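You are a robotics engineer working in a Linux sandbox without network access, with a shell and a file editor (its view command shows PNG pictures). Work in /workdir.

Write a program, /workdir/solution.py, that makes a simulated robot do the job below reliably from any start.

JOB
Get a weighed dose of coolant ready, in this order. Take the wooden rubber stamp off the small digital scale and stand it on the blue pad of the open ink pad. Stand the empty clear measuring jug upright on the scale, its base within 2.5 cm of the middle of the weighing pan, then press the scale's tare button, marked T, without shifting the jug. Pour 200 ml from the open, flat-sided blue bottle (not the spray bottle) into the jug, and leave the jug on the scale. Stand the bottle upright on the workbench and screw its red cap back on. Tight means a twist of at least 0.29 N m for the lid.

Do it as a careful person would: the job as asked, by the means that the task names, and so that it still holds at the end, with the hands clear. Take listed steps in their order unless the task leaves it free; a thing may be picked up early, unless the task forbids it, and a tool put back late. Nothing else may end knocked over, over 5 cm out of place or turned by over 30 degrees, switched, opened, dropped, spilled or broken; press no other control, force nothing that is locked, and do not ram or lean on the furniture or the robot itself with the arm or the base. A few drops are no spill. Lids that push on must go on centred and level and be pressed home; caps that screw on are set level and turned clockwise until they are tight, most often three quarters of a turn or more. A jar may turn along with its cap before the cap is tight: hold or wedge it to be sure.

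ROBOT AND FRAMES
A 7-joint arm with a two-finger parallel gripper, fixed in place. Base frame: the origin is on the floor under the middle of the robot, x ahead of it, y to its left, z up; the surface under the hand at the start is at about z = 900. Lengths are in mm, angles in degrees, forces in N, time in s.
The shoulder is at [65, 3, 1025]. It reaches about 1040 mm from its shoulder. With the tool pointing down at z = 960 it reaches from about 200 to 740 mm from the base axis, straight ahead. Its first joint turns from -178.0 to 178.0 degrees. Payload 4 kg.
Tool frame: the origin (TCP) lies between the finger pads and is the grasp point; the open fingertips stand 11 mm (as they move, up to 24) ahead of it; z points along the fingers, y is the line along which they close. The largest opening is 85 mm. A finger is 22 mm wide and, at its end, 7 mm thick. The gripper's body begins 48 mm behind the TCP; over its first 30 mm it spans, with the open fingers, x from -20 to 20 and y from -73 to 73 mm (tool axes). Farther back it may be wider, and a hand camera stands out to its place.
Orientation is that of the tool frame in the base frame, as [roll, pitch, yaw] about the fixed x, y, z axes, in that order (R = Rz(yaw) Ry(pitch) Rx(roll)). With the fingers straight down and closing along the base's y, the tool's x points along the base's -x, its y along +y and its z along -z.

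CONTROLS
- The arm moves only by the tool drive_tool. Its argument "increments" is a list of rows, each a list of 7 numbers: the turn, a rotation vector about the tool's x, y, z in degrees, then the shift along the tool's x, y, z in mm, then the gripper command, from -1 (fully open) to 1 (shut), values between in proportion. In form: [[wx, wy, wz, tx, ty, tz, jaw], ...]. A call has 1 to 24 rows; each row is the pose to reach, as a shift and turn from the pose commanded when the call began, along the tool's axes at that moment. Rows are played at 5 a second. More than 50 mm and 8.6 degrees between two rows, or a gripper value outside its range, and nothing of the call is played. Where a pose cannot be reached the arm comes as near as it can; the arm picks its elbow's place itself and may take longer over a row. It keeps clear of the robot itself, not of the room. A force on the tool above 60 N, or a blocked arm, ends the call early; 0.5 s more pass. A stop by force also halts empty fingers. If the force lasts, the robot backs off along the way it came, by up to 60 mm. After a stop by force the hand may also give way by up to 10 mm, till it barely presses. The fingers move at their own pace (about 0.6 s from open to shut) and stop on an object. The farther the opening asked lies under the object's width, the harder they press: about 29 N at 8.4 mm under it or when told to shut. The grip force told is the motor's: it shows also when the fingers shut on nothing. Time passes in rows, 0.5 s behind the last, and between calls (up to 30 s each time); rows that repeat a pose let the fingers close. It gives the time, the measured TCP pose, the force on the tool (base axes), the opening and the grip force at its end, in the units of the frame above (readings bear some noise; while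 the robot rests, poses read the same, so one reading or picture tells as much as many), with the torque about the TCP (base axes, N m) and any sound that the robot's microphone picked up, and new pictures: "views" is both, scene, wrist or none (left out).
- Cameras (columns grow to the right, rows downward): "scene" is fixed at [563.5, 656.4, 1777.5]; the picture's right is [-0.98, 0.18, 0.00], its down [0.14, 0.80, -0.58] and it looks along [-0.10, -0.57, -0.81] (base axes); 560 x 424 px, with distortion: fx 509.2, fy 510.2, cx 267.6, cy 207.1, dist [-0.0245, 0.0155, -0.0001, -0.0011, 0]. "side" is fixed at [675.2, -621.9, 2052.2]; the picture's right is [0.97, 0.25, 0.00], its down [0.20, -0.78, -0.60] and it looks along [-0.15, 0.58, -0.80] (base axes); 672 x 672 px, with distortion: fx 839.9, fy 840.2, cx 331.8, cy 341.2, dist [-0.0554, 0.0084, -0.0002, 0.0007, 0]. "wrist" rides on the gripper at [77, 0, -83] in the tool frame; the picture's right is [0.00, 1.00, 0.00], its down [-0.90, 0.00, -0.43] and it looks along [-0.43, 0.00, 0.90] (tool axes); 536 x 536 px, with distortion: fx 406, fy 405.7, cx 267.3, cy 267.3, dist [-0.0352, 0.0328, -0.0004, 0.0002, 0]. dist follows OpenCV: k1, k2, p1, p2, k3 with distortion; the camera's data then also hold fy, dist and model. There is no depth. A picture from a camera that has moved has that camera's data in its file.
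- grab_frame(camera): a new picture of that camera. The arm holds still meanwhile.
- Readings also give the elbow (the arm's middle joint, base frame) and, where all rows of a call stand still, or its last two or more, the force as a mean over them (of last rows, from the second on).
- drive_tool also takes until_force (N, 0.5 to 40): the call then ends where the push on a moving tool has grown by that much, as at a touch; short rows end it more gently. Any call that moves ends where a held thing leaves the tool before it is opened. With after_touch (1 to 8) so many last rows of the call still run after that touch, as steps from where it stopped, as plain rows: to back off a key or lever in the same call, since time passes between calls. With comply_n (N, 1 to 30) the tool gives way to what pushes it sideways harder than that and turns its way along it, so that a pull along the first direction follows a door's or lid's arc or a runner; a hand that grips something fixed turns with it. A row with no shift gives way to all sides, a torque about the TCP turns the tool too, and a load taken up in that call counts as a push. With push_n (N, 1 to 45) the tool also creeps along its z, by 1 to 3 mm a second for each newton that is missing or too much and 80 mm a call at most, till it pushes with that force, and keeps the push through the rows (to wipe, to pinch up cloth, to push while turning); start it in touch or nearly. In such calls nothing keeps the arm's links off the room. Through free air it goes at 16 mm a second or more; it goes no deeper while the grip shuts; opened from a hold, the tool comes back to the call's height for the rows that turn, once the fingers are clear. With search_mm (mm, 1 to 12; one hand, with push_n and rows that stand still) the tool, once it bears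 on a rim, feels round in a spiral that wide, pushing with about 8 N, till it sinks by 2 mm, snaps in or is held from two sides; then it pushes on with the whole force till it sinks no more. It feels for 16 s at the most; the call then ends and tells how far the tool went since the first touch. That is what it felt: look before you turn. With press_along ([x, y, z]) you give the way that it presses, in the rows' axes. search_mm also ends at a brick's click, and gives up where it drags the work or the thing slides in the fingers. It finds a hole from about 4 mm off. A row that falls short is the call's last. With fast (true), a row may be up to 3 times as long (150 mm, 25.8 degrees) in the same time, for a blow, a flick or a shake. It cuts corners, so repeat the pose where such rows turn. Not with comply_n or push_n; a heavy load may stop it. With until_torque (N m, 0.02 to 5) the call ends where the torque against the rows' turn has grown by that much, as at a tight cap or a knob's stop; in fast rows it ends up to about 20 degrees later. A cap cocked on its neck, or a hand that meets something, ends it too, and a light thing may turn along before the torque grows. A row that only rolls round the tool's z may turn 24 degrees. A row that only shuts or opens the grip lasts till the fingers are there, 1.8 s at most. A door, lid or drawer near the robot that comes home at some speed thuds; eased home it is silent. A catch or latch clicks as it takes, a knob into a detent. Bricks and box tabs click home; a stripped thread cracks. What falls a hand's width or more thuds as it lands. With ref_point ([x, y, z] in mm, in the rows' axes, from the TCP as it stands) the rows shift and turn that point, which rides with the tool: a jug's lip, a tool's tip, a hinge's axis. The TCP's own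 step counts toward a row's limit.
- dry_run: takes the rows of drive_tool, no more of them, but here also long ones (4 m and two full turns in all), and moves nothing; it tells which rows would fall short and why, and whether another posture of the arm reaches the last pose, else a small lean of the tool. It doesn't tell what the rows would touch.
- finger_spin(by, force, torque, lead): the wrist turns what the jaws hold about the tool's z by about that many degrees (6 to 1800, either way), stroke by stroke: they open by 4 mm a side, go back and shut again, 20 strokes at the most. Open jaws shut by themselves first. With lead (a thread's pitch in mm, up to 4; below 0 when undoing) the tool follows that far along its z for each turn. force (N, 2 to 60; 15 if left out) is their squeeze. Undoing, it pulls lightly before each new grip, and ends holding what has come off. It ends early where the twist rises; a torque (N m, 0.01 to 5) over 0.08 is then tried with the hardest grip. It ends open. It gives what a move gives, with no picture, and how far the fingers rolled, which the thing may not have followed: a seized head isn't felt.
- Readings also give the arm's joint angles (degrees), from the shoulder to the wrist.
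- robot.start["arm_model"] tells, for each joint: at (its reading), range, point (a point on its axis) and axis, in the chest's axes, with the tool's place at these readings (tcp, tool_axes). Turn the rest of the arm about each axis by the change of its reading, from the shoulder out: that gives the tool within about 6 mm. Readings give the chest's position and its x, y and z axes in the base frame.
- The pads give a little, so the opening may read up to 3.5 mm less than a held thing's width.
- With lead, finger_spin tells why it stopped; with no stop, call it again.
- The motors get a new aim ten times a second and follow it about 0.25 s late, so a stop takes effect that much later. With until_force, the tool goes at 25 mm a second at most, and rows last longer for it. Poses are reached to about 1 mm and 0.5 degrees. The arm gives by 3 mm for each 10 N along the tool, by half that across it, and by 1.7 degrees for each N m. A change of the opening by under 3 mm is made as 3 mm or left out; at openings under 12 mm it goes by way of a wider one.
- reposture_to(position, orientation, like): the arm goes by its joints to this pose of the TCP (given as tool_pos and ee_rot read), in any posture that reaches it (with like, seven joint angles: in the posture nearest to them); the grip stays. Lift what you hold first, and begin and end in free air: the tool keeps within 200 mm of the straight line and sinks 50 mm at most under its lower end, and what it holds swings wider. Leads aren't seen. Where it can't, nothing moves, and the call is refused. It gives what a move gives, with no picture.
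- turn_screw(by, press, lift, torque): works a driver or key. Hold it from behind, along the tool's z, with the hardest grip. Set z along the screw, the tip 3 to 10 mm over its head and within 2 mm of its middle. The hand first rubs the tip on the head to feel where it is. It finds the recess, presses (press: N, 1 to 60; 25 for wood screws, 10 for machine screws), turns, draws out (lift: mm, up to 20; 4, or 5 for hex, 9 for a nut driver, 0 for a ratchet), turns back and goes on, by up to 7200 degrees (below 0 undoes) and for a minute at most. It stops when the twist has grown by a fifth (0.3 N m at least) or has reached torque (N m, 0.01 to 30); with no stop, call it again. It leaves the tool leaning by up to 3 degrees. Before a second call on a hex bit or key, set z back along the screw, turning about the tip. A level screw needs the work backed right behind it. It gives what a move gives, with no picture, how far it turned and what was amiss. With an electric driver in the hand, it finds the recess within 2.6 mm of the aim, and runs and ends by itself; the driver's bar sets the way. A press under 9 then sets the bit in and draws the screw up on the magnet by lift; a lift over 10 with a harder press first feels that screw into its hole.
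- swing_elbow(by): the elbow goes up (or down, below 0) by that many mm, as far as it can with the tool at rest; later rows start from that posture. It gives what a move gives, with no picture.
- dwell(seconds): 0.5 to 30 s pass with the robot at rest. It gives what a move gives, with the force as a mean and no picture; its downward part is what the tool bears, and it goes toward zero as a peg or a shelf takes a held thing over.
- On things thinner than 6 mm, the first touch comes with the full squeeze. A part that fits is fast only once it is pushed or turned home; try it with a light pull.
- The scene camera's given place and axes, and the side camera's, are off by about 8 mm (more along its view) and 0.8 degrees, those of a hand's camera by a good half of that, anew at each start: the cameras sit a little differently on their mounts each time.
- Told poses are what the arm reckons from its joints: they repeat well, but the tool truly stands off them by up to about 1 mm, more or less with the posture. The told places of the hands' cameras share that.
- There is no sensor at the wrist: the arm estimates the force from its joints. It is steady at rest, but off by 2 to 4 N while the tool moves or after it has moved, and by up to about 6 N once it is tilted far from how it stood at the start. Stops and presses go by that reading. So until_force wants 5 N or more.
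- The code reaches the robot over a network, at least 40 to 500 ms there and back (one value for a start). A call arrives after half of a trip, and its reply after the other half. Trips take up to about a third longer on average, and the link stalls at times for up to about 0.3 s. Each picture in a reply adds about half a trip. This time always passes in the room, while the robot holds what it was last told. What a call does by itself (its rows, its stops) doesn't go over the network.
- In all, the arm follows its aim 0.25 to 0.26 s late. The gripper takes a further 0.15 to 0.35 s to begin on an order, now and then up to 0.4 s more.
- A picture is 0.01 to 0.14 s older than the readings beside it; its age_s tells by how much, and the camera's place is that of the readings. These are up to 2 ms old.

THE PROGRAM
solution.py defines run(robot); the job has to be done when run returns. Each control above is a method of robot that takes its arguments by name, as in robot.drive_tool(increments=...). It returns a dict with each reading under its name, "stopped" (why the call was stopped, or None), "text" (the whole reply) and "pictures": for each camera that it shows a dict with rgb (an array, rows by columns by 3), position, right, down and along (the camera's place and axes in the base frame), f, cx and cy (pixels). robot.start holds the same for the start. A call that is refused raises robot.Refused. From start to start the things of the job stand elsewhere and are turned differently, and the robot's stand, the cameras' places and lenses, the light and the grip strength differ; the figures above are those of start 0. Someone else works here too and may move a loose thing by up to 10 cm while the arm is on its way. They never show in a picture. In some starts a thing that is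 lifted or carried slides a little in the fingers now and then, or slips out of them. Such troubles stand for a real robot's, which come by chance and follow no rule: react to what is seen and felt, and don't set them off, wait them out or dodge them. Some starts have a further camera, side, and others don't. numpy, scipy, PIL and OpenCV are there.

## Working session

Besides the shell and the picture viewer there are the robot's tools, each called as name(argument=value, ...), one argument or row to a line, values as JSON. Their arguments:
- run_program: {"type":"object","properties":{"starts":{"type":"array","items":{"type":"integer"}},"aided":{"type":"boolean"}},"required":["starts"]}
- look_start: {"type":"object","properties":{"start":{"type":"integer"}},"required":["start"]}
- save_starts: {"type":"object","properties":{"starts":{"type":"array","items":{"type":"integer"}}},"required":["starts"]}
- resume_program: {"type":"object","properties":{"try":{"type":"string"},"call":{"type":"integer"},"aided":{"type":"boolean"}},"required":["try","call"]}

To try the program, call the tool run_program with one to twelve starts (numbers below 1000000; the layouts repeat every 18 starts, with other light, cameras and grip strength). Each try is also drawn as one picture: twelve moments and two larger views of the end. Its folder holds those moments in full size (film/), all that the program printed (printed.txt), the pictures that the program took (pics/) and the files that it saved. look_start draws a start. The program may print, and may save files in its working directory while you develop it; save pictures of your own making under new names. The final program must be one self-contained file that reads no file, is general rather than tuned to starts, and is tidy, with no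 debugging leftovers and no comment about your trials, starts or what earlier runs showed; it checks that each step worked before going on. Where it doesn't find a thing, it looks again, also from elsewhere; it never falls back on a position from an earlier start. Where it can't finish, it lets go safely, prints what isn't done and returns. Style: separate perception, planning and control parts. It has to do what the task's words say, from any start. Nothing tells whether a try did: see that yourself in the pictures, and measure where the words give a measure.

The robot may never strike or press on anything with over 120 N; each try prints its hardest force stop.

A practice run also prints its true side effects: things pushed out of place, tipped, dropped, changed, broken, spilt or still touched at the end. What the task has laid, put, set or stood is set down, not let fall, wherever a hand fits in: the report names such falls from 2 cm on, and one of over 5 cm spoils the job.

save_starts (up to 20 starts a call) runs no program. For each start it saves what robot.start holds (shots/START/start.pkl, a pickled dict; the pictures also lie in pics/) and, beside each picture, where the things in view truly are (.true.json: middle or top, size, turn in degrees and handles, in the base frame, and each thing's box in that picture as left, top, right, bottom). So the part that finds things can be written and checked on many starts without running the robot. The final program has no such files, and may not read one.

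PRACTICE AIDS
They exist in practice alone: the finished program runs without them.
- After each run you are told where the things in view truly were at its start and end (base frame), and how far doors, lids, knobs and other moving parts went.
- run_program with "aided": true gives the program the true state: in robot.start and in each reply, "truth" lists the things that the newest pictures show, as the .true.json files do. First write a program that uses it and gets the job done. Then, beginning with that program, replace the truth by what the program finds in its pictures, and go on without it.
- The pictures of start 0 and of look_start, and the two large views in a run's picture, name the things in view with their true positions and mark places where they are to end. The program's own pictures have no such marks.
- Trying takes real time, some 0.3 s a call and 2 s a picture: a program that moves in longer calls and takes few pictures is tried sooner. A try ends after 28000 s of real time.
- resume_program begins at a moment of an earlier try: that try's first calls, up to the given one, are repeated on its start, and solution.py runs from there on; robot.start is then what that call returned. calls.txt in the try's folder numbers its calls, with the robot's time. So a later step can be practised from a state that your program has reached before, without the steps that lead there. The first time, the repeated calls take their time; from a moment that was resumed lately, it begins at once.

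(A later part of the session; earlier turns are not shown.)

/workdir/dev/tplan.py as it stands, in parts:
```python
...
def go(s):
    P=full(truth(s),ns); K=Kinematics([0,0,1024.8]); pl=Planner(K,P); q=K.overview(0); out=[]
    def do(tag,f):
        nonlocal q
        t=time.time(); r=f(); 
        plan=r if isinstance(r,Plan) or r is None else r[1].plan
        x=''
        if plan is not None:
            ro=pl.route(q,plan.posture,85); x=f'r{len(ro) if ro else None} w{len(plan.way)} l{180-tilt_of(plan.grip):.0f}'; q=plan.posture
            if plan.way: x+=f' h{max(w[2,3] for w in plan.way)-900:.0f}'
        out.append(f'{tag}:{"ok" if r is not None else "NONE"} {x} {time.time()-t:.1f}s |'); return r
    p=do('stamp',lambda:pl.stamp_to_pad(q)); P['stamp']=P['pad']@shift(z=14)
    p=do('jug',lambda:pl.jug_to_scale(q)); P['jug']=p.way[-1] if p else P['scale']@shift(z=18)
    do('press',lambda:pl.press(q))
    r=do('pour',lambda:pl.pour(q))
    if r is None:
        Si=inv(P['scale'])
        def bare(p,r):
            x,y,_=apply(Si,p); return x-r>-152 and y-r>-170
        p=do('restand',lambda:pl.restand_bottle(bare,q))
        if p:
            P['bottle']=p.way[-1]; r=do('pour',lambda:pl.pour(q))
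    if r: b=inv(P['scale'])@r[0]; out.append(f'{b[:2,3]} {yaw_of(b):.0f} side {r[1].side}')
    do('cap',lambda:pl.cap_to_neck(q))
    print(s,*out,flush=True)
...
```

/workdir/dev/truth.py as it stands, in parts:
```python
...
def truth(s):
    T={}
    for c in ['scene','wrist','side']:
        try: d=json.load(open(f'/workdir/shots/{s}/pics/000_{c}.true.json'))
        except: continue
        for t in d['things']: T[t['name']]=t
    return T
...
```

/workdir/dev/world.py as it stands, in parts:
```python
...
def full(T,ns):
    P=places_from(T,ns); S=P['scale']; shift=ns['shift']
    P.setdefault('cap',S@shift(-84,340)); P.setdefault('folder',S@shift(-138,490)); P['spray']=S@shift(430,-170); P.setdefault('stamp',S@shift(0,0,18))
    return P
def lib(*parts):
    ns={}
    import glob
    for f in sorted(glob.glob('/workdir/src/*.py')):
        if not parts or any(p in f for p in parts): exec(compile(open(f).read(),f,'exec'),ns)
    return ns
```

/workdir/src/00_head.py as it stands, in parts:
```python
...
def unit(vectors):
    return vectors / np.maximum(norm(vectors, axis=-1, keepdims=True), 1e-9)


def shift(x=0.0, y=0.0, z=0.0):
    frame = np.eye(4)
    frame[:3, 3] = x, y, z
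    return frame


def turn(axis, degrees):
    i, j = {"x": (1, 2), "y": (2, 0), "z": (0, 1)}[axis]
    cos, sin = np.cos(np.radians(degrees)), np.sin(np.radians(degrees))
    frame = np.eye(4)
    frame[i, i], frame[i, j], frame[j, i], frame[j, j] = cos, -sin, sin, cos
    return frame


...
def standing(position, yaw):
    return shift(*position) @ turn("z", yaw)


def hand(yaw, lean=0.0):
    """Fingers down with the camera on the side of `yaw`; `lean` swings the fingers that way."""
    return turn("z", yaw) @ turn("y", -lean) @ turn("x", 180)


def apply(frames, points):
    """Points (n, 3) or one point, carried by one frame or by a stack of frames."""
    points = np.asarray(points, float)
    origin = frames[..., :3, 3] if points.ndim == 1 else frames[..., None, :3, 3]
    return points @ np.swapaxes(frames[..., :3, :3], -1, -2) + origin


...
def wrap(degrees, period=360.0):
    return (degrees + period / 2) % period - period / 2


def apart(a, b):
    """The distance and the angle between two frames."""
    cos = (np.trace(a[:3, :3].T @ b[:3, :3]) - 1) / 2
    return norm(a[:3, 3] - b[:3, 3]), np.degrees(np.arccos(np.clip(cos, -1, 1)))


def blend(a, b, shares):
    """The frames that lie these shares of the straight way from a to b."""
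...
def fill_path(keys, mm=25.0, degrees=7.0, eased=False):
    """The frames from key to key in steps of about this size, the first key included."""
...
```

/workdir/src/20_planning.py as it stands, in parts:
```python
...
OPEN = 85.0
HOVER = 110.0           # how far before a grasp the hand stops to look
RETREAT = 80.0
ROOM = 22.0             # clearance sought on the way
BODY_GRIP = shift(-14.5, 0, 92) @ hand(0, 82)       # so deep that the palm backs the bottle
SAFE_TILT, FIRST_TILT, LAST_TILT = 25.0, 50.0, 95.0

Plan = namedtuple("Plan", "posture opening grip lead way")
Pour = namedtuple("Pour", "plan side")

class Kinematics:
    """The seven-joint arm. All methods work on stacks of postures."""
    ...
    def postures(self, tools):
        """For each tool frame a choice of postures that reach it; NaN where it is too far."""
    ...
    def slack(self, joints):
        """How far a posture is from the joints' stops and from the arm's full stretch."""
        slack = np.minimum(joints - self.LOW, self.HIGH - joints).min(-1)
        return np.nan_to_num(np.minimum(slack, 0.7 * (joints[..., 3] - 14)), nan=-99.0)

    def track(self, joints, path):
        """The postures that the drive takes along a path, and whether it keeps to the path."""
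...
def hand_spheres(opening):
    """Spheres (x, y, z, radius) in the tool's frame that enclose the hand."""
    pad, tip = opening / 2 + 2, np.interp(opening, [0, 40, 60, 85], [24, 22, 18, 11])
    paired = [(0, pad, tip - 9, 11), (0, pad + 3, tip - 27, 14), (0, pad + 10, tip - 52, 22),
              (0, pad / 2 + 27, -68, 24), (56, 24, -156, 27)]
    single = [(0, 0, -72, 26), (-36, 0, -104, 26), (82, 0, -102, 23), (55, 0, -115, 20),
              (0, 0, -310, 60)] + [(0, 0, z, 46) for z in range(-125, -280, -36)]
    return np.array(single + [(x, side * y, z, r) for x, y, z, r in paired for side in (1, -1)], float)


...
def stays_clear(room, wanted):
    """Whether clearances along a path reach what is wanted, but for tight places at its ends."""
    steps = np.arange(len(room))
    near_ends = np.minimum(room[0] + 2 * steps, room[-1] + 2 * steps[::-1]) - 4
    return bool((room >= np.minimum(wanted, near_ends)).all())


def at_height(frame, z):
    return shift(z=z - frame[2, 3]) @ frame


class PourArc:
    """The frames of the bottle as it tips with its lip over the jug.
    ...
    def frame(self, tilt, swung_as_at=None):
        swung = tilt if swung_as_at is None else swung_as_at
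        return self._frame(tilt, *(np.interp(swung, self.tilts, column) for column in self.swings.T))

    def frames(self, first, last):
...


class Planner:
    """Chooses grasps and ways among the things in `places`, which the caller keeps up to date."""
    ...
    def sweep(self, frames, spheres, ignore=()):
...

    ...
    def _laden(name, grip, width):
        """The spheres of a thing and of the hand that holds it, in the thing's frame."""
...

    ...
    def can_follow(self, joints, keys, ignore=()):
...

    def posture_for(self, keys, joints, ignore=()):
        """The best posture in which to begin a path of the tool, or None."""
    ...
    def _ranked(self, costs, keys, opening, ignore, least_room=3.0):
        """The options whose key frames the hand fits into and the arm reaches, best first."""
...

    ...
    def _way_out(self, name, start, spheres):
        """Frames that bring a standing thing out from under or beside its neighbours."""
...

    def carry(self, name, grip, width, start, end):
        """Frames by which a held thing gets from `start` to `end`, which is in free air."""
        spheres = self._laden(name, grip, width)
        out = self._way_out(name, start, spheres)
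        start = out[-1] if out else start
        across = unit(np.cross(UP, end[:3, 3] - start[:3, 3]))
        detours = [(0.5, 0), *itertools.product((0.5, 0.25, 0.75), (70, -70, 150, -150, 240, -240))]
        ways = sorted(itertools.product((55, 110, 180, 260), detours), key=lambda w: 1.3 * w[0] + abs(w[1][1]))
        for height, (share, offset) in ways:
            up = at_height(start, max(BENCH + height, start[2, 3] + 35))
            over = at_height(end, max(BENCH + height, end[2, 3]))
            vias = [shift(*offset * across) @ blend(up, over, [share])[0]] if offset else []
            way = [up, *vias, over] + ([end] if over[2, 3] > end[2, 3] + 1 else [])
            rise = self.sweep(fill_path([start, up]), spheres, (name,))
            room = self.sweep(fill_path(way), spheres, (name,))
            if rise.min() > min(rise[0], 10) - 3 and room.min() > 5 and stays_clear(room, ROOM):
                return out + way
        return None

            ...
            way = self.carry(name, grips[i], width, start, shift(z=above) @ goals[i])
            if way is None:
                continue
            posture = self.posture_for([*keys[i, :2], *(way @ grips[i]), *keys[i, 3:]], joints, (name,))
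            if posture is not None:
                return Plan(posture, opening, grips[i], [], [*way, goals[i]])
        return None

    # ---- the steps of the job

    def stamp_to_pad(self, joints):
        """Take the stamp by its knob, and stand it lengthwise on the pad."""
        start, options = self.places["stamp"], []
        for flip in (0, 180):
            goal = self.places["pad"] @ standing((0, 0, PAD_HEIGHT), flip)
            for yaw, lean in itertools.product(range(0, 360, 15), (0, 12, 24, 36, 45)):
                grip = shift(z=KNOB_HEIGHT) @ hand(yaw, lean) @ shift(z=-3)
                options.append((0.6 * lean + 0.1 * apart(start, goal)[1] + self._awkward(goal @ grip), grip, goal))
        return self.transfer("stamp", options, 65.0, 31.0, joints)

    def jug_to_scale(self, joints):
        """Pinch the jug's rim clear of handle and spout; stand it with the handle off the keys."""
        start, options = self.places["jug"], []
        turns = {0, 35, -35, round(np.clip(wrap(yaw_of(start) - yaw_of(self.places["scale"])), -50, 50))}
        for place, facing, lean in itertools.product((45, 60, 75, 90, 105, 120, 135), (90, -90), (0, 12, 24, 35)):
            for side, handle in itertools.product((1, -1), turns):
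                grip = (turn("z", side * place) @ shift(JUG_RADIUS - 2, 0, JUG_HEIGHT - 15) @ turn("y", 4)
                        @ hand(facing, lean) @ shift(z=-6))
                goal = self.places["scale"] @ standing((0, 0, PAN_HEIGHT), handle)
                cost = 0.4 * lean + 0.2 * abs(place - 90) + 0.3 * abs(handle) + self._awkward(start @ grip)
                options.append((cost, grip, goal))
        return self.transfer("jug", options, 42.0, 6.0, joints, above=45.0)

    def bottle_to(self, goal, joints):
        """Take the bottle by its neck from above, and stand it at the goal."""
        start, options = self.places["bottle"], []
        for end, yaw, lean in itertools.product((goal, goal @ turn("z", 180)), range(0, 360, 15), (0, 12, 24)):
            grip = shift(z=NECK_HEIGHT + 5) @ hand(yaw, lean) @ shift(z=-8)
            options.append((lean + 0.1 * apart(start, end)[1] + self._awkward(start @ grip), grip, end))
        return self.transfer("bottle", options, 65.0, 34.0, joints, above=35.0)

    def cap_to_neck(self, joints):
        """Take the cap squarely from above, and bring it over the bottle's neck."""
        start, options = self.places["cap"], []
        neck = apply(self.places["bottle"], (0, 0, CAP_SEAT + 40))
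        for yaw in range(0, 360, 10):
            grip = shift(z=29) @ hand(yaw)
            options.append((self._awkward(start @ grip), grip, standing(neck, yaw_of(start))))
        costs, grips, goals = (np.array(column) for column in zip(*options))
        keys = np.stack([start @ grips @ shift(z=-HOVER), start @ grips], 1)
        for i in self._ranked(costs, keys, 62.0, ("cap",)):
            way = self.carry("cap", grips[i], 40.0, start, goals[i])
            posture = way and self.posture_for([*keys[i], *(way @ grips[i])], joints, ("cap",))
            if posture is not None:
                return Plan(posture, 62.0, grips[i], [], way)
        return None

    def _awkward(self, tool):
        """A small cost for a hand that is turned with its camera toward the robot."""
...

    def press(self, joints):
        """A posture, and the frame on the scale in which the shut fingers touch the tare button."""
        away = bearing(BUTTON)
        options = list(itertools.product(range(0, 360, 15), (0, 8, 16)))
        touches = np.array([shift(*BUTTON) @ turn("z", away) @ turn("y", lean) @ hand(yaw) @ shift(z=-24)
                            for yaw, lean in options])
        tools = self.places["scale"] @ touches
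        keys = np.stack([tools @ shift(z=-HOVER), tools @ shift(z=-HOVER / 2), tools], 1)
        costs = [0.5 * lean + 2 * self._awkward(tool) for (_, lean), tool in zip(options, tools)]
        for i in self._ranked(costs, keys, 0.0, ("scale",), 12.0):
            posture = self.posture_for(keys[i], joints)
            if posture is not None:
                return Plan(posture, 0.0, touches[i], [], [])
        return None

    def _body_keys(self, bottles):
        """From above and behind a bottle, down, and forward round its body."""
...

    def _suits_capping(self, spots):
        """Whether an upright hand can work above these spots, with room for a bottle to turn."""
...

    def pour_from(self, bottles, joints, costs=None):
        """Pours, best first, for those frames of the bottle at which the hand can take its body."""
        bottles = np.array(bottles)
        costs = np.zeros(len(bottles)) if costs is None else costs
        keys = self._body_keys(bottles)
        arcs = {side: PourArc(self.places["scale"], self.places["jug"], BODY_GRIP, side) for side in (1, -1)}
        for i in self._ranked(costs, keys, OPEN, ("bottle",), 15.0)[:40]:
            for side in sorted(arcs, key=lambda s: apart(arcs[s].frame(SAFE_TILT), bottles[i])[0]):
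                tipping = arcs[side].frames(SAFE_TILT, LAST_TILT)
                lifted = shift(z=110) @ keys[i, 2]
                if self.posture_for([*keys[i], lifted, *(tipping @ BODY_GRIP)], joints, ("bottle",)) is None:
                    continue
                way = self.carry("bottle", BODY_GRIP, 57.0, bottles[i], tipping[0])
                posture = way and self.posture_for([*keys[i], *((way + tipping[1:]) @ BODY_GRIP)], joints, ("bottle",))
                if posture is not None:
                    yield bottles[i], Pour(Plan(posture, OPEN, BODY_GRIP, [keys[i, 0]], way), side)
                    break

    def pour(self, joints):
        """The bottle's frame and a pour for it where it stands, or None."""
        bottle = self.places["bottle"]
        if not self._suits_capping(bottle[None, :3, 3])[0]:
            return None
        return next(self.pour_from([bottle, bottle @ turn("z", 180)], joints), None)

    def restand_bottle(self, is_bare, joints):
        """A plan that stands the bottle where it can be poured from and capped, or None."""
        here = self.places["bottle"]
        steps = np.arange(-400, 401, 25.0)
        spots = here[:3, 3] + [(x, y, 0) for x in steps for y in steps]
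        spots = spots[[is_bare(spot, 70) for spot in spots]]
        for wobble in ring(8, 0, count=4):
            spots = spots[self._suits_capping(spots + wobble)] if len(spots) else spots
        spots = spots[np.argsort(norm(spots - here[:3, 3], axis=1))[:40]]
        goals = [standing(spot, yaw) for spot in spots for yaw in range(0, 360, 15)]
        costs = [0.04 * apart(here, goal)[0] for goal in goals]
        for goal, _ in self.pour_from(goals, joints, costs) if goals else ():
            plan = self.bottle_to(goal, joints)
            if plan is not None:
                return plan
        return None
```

```bash
cd /workdir && cat > tmp/t2.py <<'EOF'
import sys,time; sys.path.insert(0,'/workdir/dev')
from world import *; from truth import *
ns=lib('00','20'); globals().update(ns)
np.set_printoptions(precision=0,suppress=True,linewidth=200)
for s in range(18):
    P=full(truth(s),ns); K=Kinematics([0,0,1024.8]); pl=Planner(K,P); P['jug']=P['scale']@shift(z=18); P['stamp']=P['pad']@shift(z=14)
    o=[]
    for side in (1,-1):
        a=PourArc(P['scale'],P['jug'],BODY_GRIP,side)
        if s==0: print(a.swings.T)
        T=np.array([a.frame(t) for t in (25,40,50,60,70,80,90,95)])@BODY_GRIP
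        o+=[K.slack(K.postures(T)).max(-1), [int(pl.posture_for(list(a.frames(t0,t1)@BODY_GRIP),np.zeros(7),('bottle',)) is not None) for t0,t1 in((25,95),(45,95),(60,95),(60,85))]]
    print(s,apply(inv(P['scale']),K.shoulder)[:2],*o)
EOF
python tmp/t2.py
```

```text
[[-122. -110. -100.  -90.  -81.  -72.  -63.  -53.  -42.  -27.]
 [  18.   15.   13.   13.   13.   13.   15.   17.   20.   26.]]
[[115. 103.  93.  83.  74.  65.  56.  46.  35.  20.]
 [-18. -15. -13. -13. -13. -13. -15. -17. -20. -26.]]
0 [-404.   70.] [10. 19. 24. 36. 42. 42. 34. 24.] [1, 1, 1, 1] [-8.  5. 13. 29. 39. 43. 40. 32.] [0, 1, 1, 1]
1 [-354.   20.] [ 7. 16. 21. 33. 40. 41. 36. 28.] [1, 1, 1, 1] [ 8. 17. 22. 33. 40. 41. 35. 28.] [1, 1, 1, 1]
2 [-372.  163.] [27. 33. 35. 43. 45. 40. 27. 15.] [1, 1, 1, 1] [-99. -12.  -0.  20.  33.  42.  44.  41.] [0, 0, 1, 1]
3 [-354. -180.] [-99. -99. -10.  13.  29.  41.  47.  44.] [0, 0, 1, 1] [39. 42. 43. 45. 41. 37. 22.  9.] [1, 1, 1, 1]
4 [-421.  427.] [ 40.  40.  38.  47.  47.  32.   7. -19.] [0, 0, 0, 1] [-99. -99. -99. -99. -99.  12.  33.  40.] [0, 0, 0, 0]
5 [-304.  520.] [ 52.  52.  49.  52.  46.  26.  -3. -99.] [0, 0, 0, 1] [-99. -99. -99. -99. -99. -99.  28.  38.] [0, 0, 0, 0]
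6 [-371.  477.] [ 47.  45.  43.  49.  47.  29.   2. -99.] [0, 0, 0, 1] [-99. -99. -99. -99. -99.   1.  30.  39.] [0, 0, 0, 0]
7 [-254.  -80.] [-3.  7. 13. 24. 33. 38. 35. 34.] [0, 1, 1, 1] [28. 32. 34. 38. 35. 32. 22. 13.] [1, 1, 1, 1]
8 [-371.  477.] [ 47.  45.  43.  49.  47.  29.   2. -99.] [0, 0, 0, 1] [-99. -99. -99. -99. -99.   1.  30.  39.] [0, 0, 0, 0]
9 [-372.   78.] [15. 23. 27. 37. 42. 41. 33. 23.] [1, 1, 1, 1] [-5.  7. 14. 29. 38. 42. 40. 33.] [0, 1, 1, 1]
10 [-422.   28.] [-0. 11. 17. 32. 41. 43. 37. 28.] [0, 1, 1, 1] [-1. 11. 17. 32. 41. 43. 37. 28.] [0, 1, 1, 1]
11 [-421.  427.] [ 40.  40.  38.  47.  47.  32.   7. -19.] [0, 0, 0, 1] [-99. -99. -99. -99. -99.  12.  33.  40.] [0, 0, 0, 0]
12 [-371.  278.] [42. 44. 45. 50. 47. 37. 20.  5.] [1, 1, 1, 1] [-99. -99. -99.  -0.  24.  39.  48.  48.] [0, 0, 0, 0]
13 [-304. -130.] [-19.  -3.   5.  20.  32.  41.  40.  38.] [0, 0, 1, 1] [34. 38. 39. 41. 37. 35. 22. 11.] [1, 1, 1, 1]
14 [-304.  470.] [ 49.  53.  52.  51.  47.  29.   4. -20.] [0, 0, 0, 1] [-99. -99. -99. -99. -99.  13.  36.  45.] [0, 0, 0, 0]
15 [-371.  428.] [ 48.  47.  46.  52.  48.  32.   8. -14.] [0, 0, 0, 1] [-99. -99. -99. -99. -99.  18.  37.  44.] [0, 0, 0, 0]
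16 [-372.  163.] [27. 33. 35. 43. 45. 40. 27. 15.] [1, 1, 1, 1] [-99. -12.  -0.  20.  33.  42.  44.  41.] [0, 0, 1, 1]
17 [-371.  428.] [ 48.  47.  46.  52.  48.  32.   8. -14.] [0, 0, 0, 1] [-99. -99. -99. -99. -99.  18.  37.  44.] [0, 0, 0, 0]
```

```bash
cd /workdir && python - <<'EOF'
import re
p='src/20_planning.py'; s=open(p).read()
s=s.replace("[(0, 0, z, 46) for z in range(-125, -280, -36)]","[(0, 0, z, 43) for z in range(-125, -280, -36)]")
a=s.index("    def carry(self"); b=s.index("    # ---- the steps of the job")
s=s[:a]+'''    def _ways(self, name, spheres, start, end):
        """Free ways, short and low ones first, for a held thing from `start` to `end` in the air."""
        out = self._way_out(name, start, spheres)
        start = out[-1] if out else start
        across = unit(np.cross(UP, end[:3, 3] - start[:3, 3]))
        choices = itertools.product((55, 110, 180, 260), (0.5, 0.25, 0.75), (0, 70, -70, 150, -150, 240, -240))
        for height, share, offset in sorted(choices, key=lambda c: 1.3 * c[0] + abs(c[2])):
            up = at_height(start, max(BENCH + height, start[2, 3] + 35))
            over = at_height(end, max(BENCH + height, end[2, 3]))
            via = at_height(shift(*offset * across) @ blend(up, over, [share])[0], max(up[2, 3], over[2, 3]))
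            straight = not offset and abs(over[2, 3] - up[2, 3]) < 35
            if straight and share != 0.5:
                continue
            way = [up] + [via] * (not straight) + [over] + [end] * bool(over[2, 3] > end[2, 3] + 1)
            rise = self.sweep(fill_path([start, up]), spheres, (name,))
            room = self.sweep(fill_path(way), spheres, (name,))
            if rise.min() > min(rise[0], 10) - 3 and room.min() > 5 and stays_clear(room, ROOM):
                yield out + way

    def carry(self, name, grip, width, start, end, joints, before, after):
        """A posture and a way for a held thing, between these keys of the tool, or None.

        With no keys before, the thing is in the hand already and the posture is `joints`.
        """
        for way in itertools.islice(self._ways(name, self._laden(name, grip, width), start, end), 6):
            keys = [*(way @ grip), *after]
            if len(before):
                posture = self.posture_for([*before, *keys], joints, (name,))
            else:
                posture = joints if self.can_follow(joints, [start @ grip, *keys], (name,)) else None
            if posture is not None:
                return posture, way
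        return None

    def transfer(self, name, options, opening, joints, above):
        """The best plan for one of the options (cost, grip, goal) to move a thing, or None."""
        start = self.places[name]
        costs, grips, goals = (np.array(column) for column in zip(*options))
        keys = np.stack([start @ grips @ shift(z=-HOVER), start @ grips, shift(z=above) @ goals @ grips,
                         goals @ grips, goals @ grips @ shift(z=-RETREAT)], 1)
        for i in self._ranked(costs, keys, opening, (name,))[:30]:
            if self.posture_for(keys[i], joints, (name,)) is not None:
                found = self.carry(name, grips[i], WIDTHS[name], start, shift(z=above) @ goals[i],
                                   joints, keys[i, :2], keys[i, 3:])
                if found:
                    return Plan(found[0], opening, WIDTHS[name], grips[i], [], [*found[1], goals[i]])
        return None

'''+s[b:]
s=s.replace('Plan = namedtuple("Plan", "posture opening grip lead way")\nPour = namedtuple("Pour", "plan side")','WIDTHS = {"stamp": 31.5, "jug": 6.0, "bottle": 34.0, "cap": 39.5}      # at knob, rim, neck and cap\nBODY_WIDTH = 57.0\n\nPlan = namedtuple("Plan", "posture opening width grip lead way")\nPour = namedtuple("Pour", "bottle plan side last_tilt")')
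s=s.replace('self.transfer("stamp", options, 65.0, 31.0, joints)','self.transfer("stamp", options, 65.0, joints, above=70.0)')
s=s.replace('42.0, 6.0, joints','42.0, joints').replace('65.0, 34.0, joints','65.0, joints')
s=s.replace('''            way = self.carry("cap", grips[i], 40.0, start, goals[i])
            posture = way and self.posture_for([*keys[i], *(way @ grips[i])], joints, ("cap",))
            if posture is not None:
                return Plan(posture, 62.0, grips[i], [], way)
''','''            found = self.carry("cap", grips[i], WIDTHS["cap"], start, goals[i], joints, keys[i], [])
            if found:
                return Plan(found[0], 62.0, WIDTHS["cap"], grips[i], [], found[1])
''')
s=s.replace('''        options = list(itertools.product(range(0, 360, 15), (0, 8, 16)))
        touches = np.array([shift(*BUTTON) @ turn("z", away) @ turn("y", lean) @ hand(yaw) @ shift(z=-24)
                            for yaw, lean in options])''','''        options = list(itertools.product(range(0, 360, 20), (0, 45, -45, 80, -80), (2, 7, 12, 18)))
        touches = np.array([shift(*BUTTON) @ turn("z", away + way) @ turn("y", lean) @ hand(yaw) @ shift(z=-24)
                            for yaw, way, lean in options])''')
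s=s.replace("costs = [0.5 * lean + 2 * self._awkward(tool) for (_, lean), tool in zip(options, tools)]","costs = [option[2] + 2 * self._awkward(tool) for option, tool in zip(options, tools)]")
s=s.replace("Plan(posture, 0.0, touches[i], [], [])","Plan(posture, 0.0, 0.0, touches[i], [], [])")
a=s.index("    def pour_from(self"); b=s.index("    def pour(self")
s=s[:a]+'''    def _arcs(self, joints):
        """For each side from which the arm can pour: the side, the last tilt, and the frames."""
        for side in (1, -1):
            arc = PourArc(self.places["scale"], self.places["jug"], BODY_GRIP, side)
            for last in np.arange(LAST_TILT, 79, -3):
                tipping = arc.frames(SAFE_TILT, last)
                if (self.posture_for(tipping @ BODY_GRIP, joints, ("bottle",)) is not None
                        and self.sweep(tipping @ BODY_GRIP, hand_spheres(BODY_WIDTH), ("bottle",)).min() > 10):
                    yield side, last, tipping
                    break

    def pours_from(self, bottles, costs, joints):
        """Pours, best first, for those frames of the bottle at which the hand can take its body."""
        keys, arcs = self._body_keys(np.array(bottles)), list(self._arcs(joints))
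        for i in self._ranked(costs, keys, OPEN, ("bottle",), 15.0)[:60]:
            for side, last, tipping in sorted(arcs, key=lambda arc: apart(arc[2][0], bottles[i])[0]):
                tools = tipping @ BODY_GRIP
                if self.posture_for([*keys[i], shift(z=110) @ keys[i, 2], *tools], joints, ("bottle",)) is None:
                    continue
                found = self.carry("bottle", BODY_GRIP, BODY_WIDTH, bottles[i], tipping[0], joints, keys[i], tools[1:])
                if found:
                    yield Pour(bottles[i], Plan(found[0], OPEN, BODY_WIDTH, BODY_GRIP, [keys[i, 0]], found[1]), side, last)
                    break

'''+s[b:]
s=s.replace('''"""The bottle's frame and a pour for it where it stands, or None."""''','''"""A pour that takes the bottle where it stands, or None."""''')
s=s.replace('next(self.pour_from([bottle, bottle @ turn("z", 180)], joints), None)','next(self.pours_from([bottle, bottle @ turn("z", 180)], [0, 0], joints), None)')
s=s.replace('''        for goal, _ in self.pour_from(goals, joints, costs) if goals else ():
            plan = self.bottle_to(goal, joints)''','''        for pour in self.pours_from(goals, costs, joints) if goals else ():
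            plan = self.bottle_to(pour.bottle, joints)''')
open(p,'w').write(s)
p='dev/tplan.py'; s=open(p).read()
s=s.replace("r[1].plan","r.plan").replace("@r[0]","@r.bottle").replace("side {r[1].side}","side {r.side} last {r.last_tilt}")
open(p,'w').write(s)
EOF
timeout 550 python dev/tplan.py
```

```text
0 stamp:ok r1 w3 l12 h84 0.1s | jug:ok r1 w5 l24 h63 0.2s | press:ok r2 w0 l12 0.0s | pour:NONE  0.0s | restand:ok r2 w4 l12 h55 0.2s | pour:ok r2 w3 l82 h108 0.1s | [ -7. 244.] -30 side 1 last 95.0 cap:ok r3 w3 l0 h248 0.0s |
1 stamp:ok r1 w3 l36 h84 0.1s | jug:ok r1 w3 l13 h63 0.1s | press:ok r2 w0 l12 0.0s | pour:NONE  0.0s | restand:NONE  4.7s | cap:NONE  0.0s |
2 stamp:ok r1 w3 l0 h84 0.1s | jug:ok r1 w6 l35 h110 5.1s | press:ok r2 w0 l12 0.0s | pour:NONE  0.0s | restand:ok r2 w4 l0 h55 0.2s | pour:ok r1 w3 l82 h108 0.1s | [-31. 214.] -45 side 1 last 95.0 cap:ok r2 w3 l0 h248 0.0s |
3 stamp:ok r1 w3 l24 h84 0.1s | jug:ok r1 w3 l13 h63 0.1s | press:ok r3 w0 l12 0.1s | pour:NONE  0.0s | restand:NONE  0.8s | cap:ok r3 w3 l0 h248 0.1s |
4 stamp:ok r1 w3 l36 h84 0.1s | jug:ok r3 w4 l24 h63 0.1s | press:ok r2 w0 l12 0.0s | pour:NONE  0.0s | restand:ok r2 w4 l12 h55 0.8s | pour:ok r1 w3 l82 h108 0.1s | [ 34. 228.] 15 side 1 last 89.0 cap:ok r2 w3 l0 h248 0.0s |
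5 stamp:ok r2 w3 l36 h84 0.1s | jug:ok r2 w3 l13 h63 0.1s | press:ok r2 w0 l12 0.0s | pour:NONE  0.1s | restand:ok r2 w4 l12 h55 1.3s | pour:ok r1 w3 l82 h108 0.1s | [ 84. 184.] 0 side 1 last 86.0 cap:ok r1 w3 l0 h248 0.0s |
6 stamp:ok r2 w3 l45 h84 0.1s | jug:ok r2 w4 l13 h63 0.1s | press:ok r2 w0 l12 0.0s | pour:NONE  0.1s | restand:ok r2 w4 l12 h55 1.4s | pour:ok r1 w3 l82 h108 0.1s | [ 99. 255.] 15 side 1 last 89.0 cap:ok r2 w3 l0 h248 0.0s |
7 stamp:ok r1 w3 l0 h84 0.1s | jug:ok r1 w5 l35 h63 0.6s | press:ok r2 w0 l12 0.0s | pour:NONE  0.0s | restand:ok r2 w6 l12 h55 0.5s | pour:ok r1 w3 l82 h260 0.2s | [  2. 250.] 135 side -1 last 95.0 cap:ok r1 w5 l0 h248 0.1s |
8 stamp:ok r1 w3 l36 h84 0.1s | jug:ok r1 w3 l24 h63 0.1s | press:ok r2 w0 l12 0.0s | pour:NONE  0.1s | restand:NONE  1.5s | cap:ok r3 w3 l0 h248 0.1s |
9 stamp:ok r1 w3 l0 h84 0.1s | jug:ok r2 w6 l35 h110 0.5s | press:ok r2 w0 l12 0.0s | pour:NONE  0.0s | restand:NONE  0.5s | cap:ok r3 w3 l0 h248 0.0s |
10 stamp:ok r1 w3 l24 h84 0.1s | jug:ok r2 w5 l35 h63 2.4s | press:ok r2 w0 l12 0.1s | pour:NONE  0.0s | restand:NONE  0.1s | cap:ok r3 w5 l0 h248 0.1s |
11 stamp:ok r1 w3 l24 h84 0.1s | jug:ok r2 w4 l24 h63 0.1s | press:ok r2 w0 l12 0.0s | pour:NONE  0.1s | restand:ok r2 w4 l12 h55 1.2s | pour:ok r1 w3 l82 h108 0.1s | [ 47. 222.] 15 side 1 last 89.0 cap:ok r2 w3 l0 h248 0.0s |
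12 stamp:ok r1 w3 l24 h84 0.1s | jug:ok r1 w5 l24 h63 0.2s | press:ok r2 w0 l12 0.0s | pour:NONE  0.0s | restand:NONE  0.9s | cap:ok r3 w3 l0 h248 0.0s |
13 stamp:ok r1 w3 l0 h84 0.1s | jug:ok r1 w7 l24 h110 0.2s | press:ok r3 w0 l12 0.1s | pour:NONE  0.0s | restand:NONE  1.6s | cap:NONE  2.0s |
14 stamp:ok r1 w3 l12 h84 0.1s | jug:ok r2 w5 l13 h180 0.2s | press:ok r2 w0 l12 0.0s | pour:NONE  0.0s | restand:NONE  1.6s | cap:ok r3 w3 l0 h248 0.0s |
15 stamp:ok r1 w3 l24 h84 0.1s | jug:ok r1 w5 l13 h63 0.2s | press:ok r2 w0 l12 0.0s | pour:NONE  0.0s | restand:ok r2 w4 l12 h55 1.4s | pour:ok r1 w3 l82 h108 0.1s | [ 96. 211.] 15 side 1 last 89.0 cap:ok r2 w3 l0 h248 0.0s |
16 stamp:ok r1 w3 l24 h84 0.1s | jug:ok r2 w6 l24 h63 0.2s | press:ok r2 w0 l12 0.0s | pour:NONE  0.0s | restand:ok r2 w4 l12 h55 0.2s | pour:ok r1 w3 l82 h108 0.1s | [-72. 174.] -60 side 1 last 95.0 cap:ok r2 w3 l0 h248 0.0s |
17 stamp:ok r1 w3 l36 h84 0.1s | jug:ok r2 w4 l24 h63 0.4s | press:ok r3 w0 l12 0.0s | pour:NONE  0.1s | restand:ok r2 w4 l12 h55 0.9s | pour:ok r3 w3 l82 h108 0.2s | [ 88. 193.] 15 side 1 last 89.0 cap:ok r3 w3 l0 h248 0.1s |
```

```bash
cd /workdir && cat > tmp/t3.py <<'EOF'
import sys,time; sys.path.insert(0,'/workdir/dev')
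from world import *; from truth import *
ns=lib('00','20'); globals().update(ns)
np.set_printoptions(precision=0,suppress=True,linewidth=200)
K=Kinematics([0,0,1024.8]); pl=Planner(K,{})
print('rel heading',list(range(0,181,15)))
for r in range(250,700,50):
    B=np.array([standing((60+r,0,900),h) for h in range(0,181,15)]); keys=pl._body_keys(B)
    sl=K.slack(K.postures(keys)).max(-1)
    print(r,' '.join('%3d/%3d%s'%(a[:2].min(),a[2],'*' if pl.posture_for([*k,shift(z=110)@k[2]],np.zeros(7)) is not None else ' ') for a,k in zip(sl,keys)))
for s in (1,3,8,9,10,12,13,14):
    P=full(truth(s),ns); pl=Planner(K,P); P['jug']=P['scale']@shift(z=18); P['stamp']=P['pad']@shift(z=14)
    xs=np.arange(-80,330,40);ys=np.arange(-80,330,40)
    print(s,apply(inv(P['scale']),K.shoulder)[:2])
    arcs=list(pl._arcs(np.zeros(7)))
    for y in ys[::-1]:
        row=[]
        for x in xs:
            p=apply(P['scale'],(x,y,0))
            if not pl._suits_capping(p[None])[0]: row.append('   .   '); continue
            B=np.array([P['scale']@standing((x,y,0),h) for h in range(0,360,15)]); keys=pl._body_keys(B)
            I=pl._ranked(np.zeros(24),keys,85,('bottle',),15)
            J=[i for i in I if pl.posture_for([*keys[i],shift(z=110)@keys[i,2]],np.zeros(7),('bottle',)) is not None]
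            L=[i for i in J if any(pl.posture_for([*keys[i],shift(z=110)@keys[i,2],*(t@BODY_GRIP)],np.zeros(7),('bottle',)) is not None for _,_,t in arcs)]
            row.append('%2d/%d/%d '%(len(I),len(J),len(L)))
        if any('/' in r for r in row): print('%4d'%y,*row)
EOF
python tmp/t3.py
```

```text
rel heading [0, 15, 30, 45, 60, 75, 90, 105, 120, 135, 150, 165, 180]
250 -11/-99   -7/-99    0/-15   12/ -2   24/  8*  28/ 19*  17/ 30*   6/ 32*  -4/ 21  -15/ 10  -25/  0  -34/ -6  -38/ -9 
300 -22/-99  -15/-99   -2/-15   11/  0   25/ 12*  31/ 24*  18/ 36*   4/ 31*  -8/ 17  -23/  5  -38/ -5  -99/-13  -99/-17 
350 -99/-99  -22/-99   -4/-12   11/  2*  28/ 17*  33/ 30*  18/ 44*   1/ 28  -15/ 13  -99/  0  -99/-12  -99/-23  -99/-27 
400 -99/-99  -28/-25   -4/ -7   13/  7*  32/ 22*  34/ 37*  16/ 42*  -3/ 25  -99/  8  -99/ -7  -99/-23  -99/-36  -99/-42 
450 -99/-23  -26/-15   -2/ -1   17/ 13*  37/ 29*  33/ 45*  13/ 40* -12/ 20  -99/  1  -99/-19  -99/-99  -99/-99  -99/-99 
500 -99/-12  -20/ -6    1/  5*  21/ 20*  42/ 36*  32/ 53*   8/ 37* -99/ 14  -99/-10  -99/-99  -99/-99  -99/-99  -99/-99 
550 -25/ -2  -12/  1    6/ 13*  27/ 28*  49/ 44*  29/ 47*  -1/ 32  -99/  5  -99/-99  -99/-99  -99/-99  -99/-99  -99/-99 
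600 -13/  6   -4/ 10   12/ 21*  33/ 36*  43/ 53*  23/ 39* -99/ 21  -99/-99  -99/-99  -99/-99  -99/-99  -99/-99  -99/-99 
650  -4/ 15    3/ 19*  19/ 30*  41/ 45*  37/ 46*  10/ 30* -99/  3  -99/-99  -99/-99  -99/-99  -99/-99  -99/-99  -99/-99 
1 [-354.   20.]
 240    .       .     2/2/0   3/3/1   1/1/0   2/2/1     .       .       .       .       .   
 200  3/0/0   2/2/0   2/2/0   2/2/0   2/2/0   1/1/0     .       .       .       .       .   
 160  3/0/0   3/2/0   2/2/0   2/2/0   1/1/0   2/2/0     .       .       .       .       .   
 120    .       .       .       .       .       .     2/2/1     .       .       .       .   
3 [-354. -180.]
 200  3/0/0   3/1/0   3/2/0     .       .       .       .       .       .       .       .   
 160  4/0/0   4/1/0   4/2/0   4/4/0     .       .       .       .       .       .       .   
8 [-371.  477.]
 240    .       .     3/3/0   2/2/0   2/2/0     .       .       .       .       .       .   
 200  4/4/0   4/4/0   3/3/0   3/3/0     .       .       .       .       .       .       .   
 160  4/4/0   3/3/0   2/2/0   1/1/0     .       .       .       .       .       .       .   
9 [-372.   78.]
 240    .       .     1/1/0   1/1/0   0/0/0   0/0/0     .       .       .       .       .   
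 200  1/1/0   1/1/0   1/1/0   0/0/0   1/1/0   0/0/0     .       .       .       .       .   
 160  1/1/0   1/1/0   1/1/0   1/1/0   0/0/0     .       .       .       .       .       .   
10 [-422.   28.]
 240    .       .     1/1/0   1/1/0     .       .       .       .       .       .       .   
 200  3/3/0   2/2/0   2/2/0   1/1/0     .       .       .       .       .       .       .   
 160  2/2/0   2/1/0   2/1/0   2/0/0   1/0/0     .       .       .       .       .       .   
12 [-371.  278.]
 240    .       .     1/1/0   0/0/0   1/1/0   1/1/0     .       .       .       .       .   
 200  2/2/0   1/1/0   1/1/0   1/1/0   0/0/0   0/0/0     .       .       .       .       .   
 160  3/3/0   1/1/0   0/0/0   0/0/0   0/0/0   0/0/0     .       .       .       .       .   
13 [-304. -130.]
 240    .       .     3/1/0   3/2/0     .       .       .       .       .       .       .   
 200  4/1/0   4/0/0   4/1/0   3/1/0     .       .       .       .       .       .       .   
 160  3/0/0   3/0/0   3/1/0     .       .       .       .       .       .       .       .   
14 [-304.  470.]
 240    .       .     3/3/0   2/2/0   2/2/0   2/2/0   2/2/0     .       .       .       .   
 200  4/4/0   4/4/0   3/3/0   3/3/0     .       .       .       .       .       .       .   
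 160  4/4/0   3/3/0   2/2/0     .       .       .       .       .       .       .       .   
```

```bash
cd /workdir && cat > tmp/t4.py <<'EOF'
import sys,time; sys.path.insert(0,'/workdir/dev')
from world import *; from truth import *
ns=lib('00','20'); globals().update(ns)
np.set_printoptions(precision=0,suppress=True,linewidth=200)
K=Kinematics([0,0,1024.8])
for s in (3,8,9,12):
    P=full(truth(s),ns); pl=Planner(K,P); P['jug']=P['scale']@shift(z=18); P['stamp']=P['pad']@shift(z=14)
    arcs=list(pl._arcs(np.zeros(7)))
    B=np.array([P['scale']@standing((0,180,0),h) for h in range(0,360,15)]); keys=pl._body_keys(B)
    I=pl._ranked(np.zeros(24),keys,85,('bottle',),15)
    print(s,[wrap(i*15) for i in I],[a[:2] for a in arcs])
    for i in I[:1]:
        q=pl.posture_for([*keys[i],shift(z=110)@keys[i,2]],np.zeros(7),('bottle',))
        if q is None: continue
        for side,_,t in arcs:
            tr,k=K.track(q[None],fill_path([*keys[i],shift(z=110)@keys[i,2],*(t@BODY_GRIP)]))
            print(side,k); print(np.c_[tr[0,::5],K.slack(tr[0,::5])])
            print('arc alone',pl.posture_for(t@BODY_GRIP,np.zeros(7),('bottle',)))
EOF
python tmp/t4.py
```

```text
3 [np.float64(0.0), np.float64(-30.0), np.float64(-15.0), np.float64(-45.0)] [(-1, np.float64(95.0))]
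-1 [False]
[[  66.   19.  -42.  109. -107.  -96.   51.   21.]
 [  78.   40.  -34.  120.  -99. -105.   20.   12.]
 [  69.   45.  -27.  123.  -86. -100.   16.   17.]
 [  64.   32.  -29.  120.  -85.  -95.   31.   22.]
 [  35.    5.  -26.  148.  -45.  -58.   27.   -3.]
 [   3.    3.   22.  136.   92.  -65.  -34.    9.]
 [  -9.   26.   26.   96.  122. -102.  -37.   15.]
 [   3.   15.   27.   91.  139.  -91.  -43.   26.]
 [  15.   -6.   23.  103.  162.  -72.  -84.   13.]
 [  15.  -13.   -4.  103.  187.  -78. -141.  -12.]
 [  17.   -3.  -25.   93.  198.  -98. -186.  -23.]]
arc alone [-11.  30.  25.  87. -54. 109. 144.]
8 [np.float64(15.0), np.float64(30.0), np.float64(0.0)] [(1, np.float64(89.0))]
1 [False]
[[ -48.   19.    0.  103.  119.  -92.  -54.   25.]
 [ -52.   37.   -2.  113.  114.  -90.  -28.   27.]
 [ -44.   43.   -7.  118.  103.  -81.  -20.   27.]
 [ -42.   31.   -8.  116.  101.  -82.  -34.   29.]
 [ -37.   16.  -10.  134.   72.  -65.  -34.   11.]
 [  -7.    5.  -17.  138.  -12.  -37.   -2.    7.]
 [  19.   17.  -19.  113.  -93.  -59.   46.   32.]
 [  21.   30.  -18.   80. -117.  -82.   60.   35.]
 [   1.   20.  -27.   80. -141.  -70.   83.   34.]
 [ -28.   14.  -37.   82. -171.  -69.  136.    4.]
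 [ -39.   26.  -41.   63. -179.  -95.  172.   -4.]]
arc alone [  35.   32.    0.   82.   60.   79. -119.]
9 [np.float64(-45.0)] [(1, np.float64(95.0))]
1 [ True]
[[ -12.  -36. -105.  102.   33.   76. -104.   41.]
 [ -17.  -57. -113.  112.   29.   64. -118.   33.]
 [ -26.  -64. -111.  121.   34.   45. -125.   24.]
 [ -24.  -54. -102.  120.   41.   48. -118.   25.]
 [ -44.  -51. -106.   97.   27.   69. -108.   48.]
 [ -73.  -55. -110.   67.   11.   96. -104.   21.]
 [ -76.  -40. -109.   71.   -0.   91. -108.   26.]
 [ -55.  -16. -107.   89.    5.   77. -100.   40.]
 [ -37.   24. -123.   99.   29.   82. -107.   35.]
 [ -37.   46. -132.   99.   28.   92.  -90.   25.]]
arc alone [  86.   43.   19.   62.   35.  111. -130.]
12 [np.float64(30.0)] [(1, np.float64(95.0))]
1 [False]
[[ -42.    7.    0.  119.  124.  -96.  -47.   21.]
 [ -45.   31.   -0.  131.  122.  -89.  -15.   14.]
 [ -35.   39.   -7.  138.  105.  -79.   -4.    7.]
 [ -33.   23.   -9.  136.  103.  -83.  -22.    9.]
 [ -28.    5.  -12.  152.   72.  -71.  -28.   -7.]
 [ -20.  -10.  -57.  150.  -26.  -39.   -5.   -5.]
 [ -57.  -31.  -96.  123. -121.  -32.   56.   22.]
 [ -88.  -40. -118.   87. -154.  -70.   73.   21.]
 [ -98.  -28. -121.   82. -167.  -73.   80.    8.]
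 [ -93.   -4. -125.   95. -166.  -67.   99.    9.]
 [ -92.    9. -113.   95. -179.  -76.  140.   -4.]
 [ -63.   21.  -80.   83. -180.  -95.  165.   -5.]]
arc alone [  44.   34.  -23.   80.   60.  105. -137.]
```

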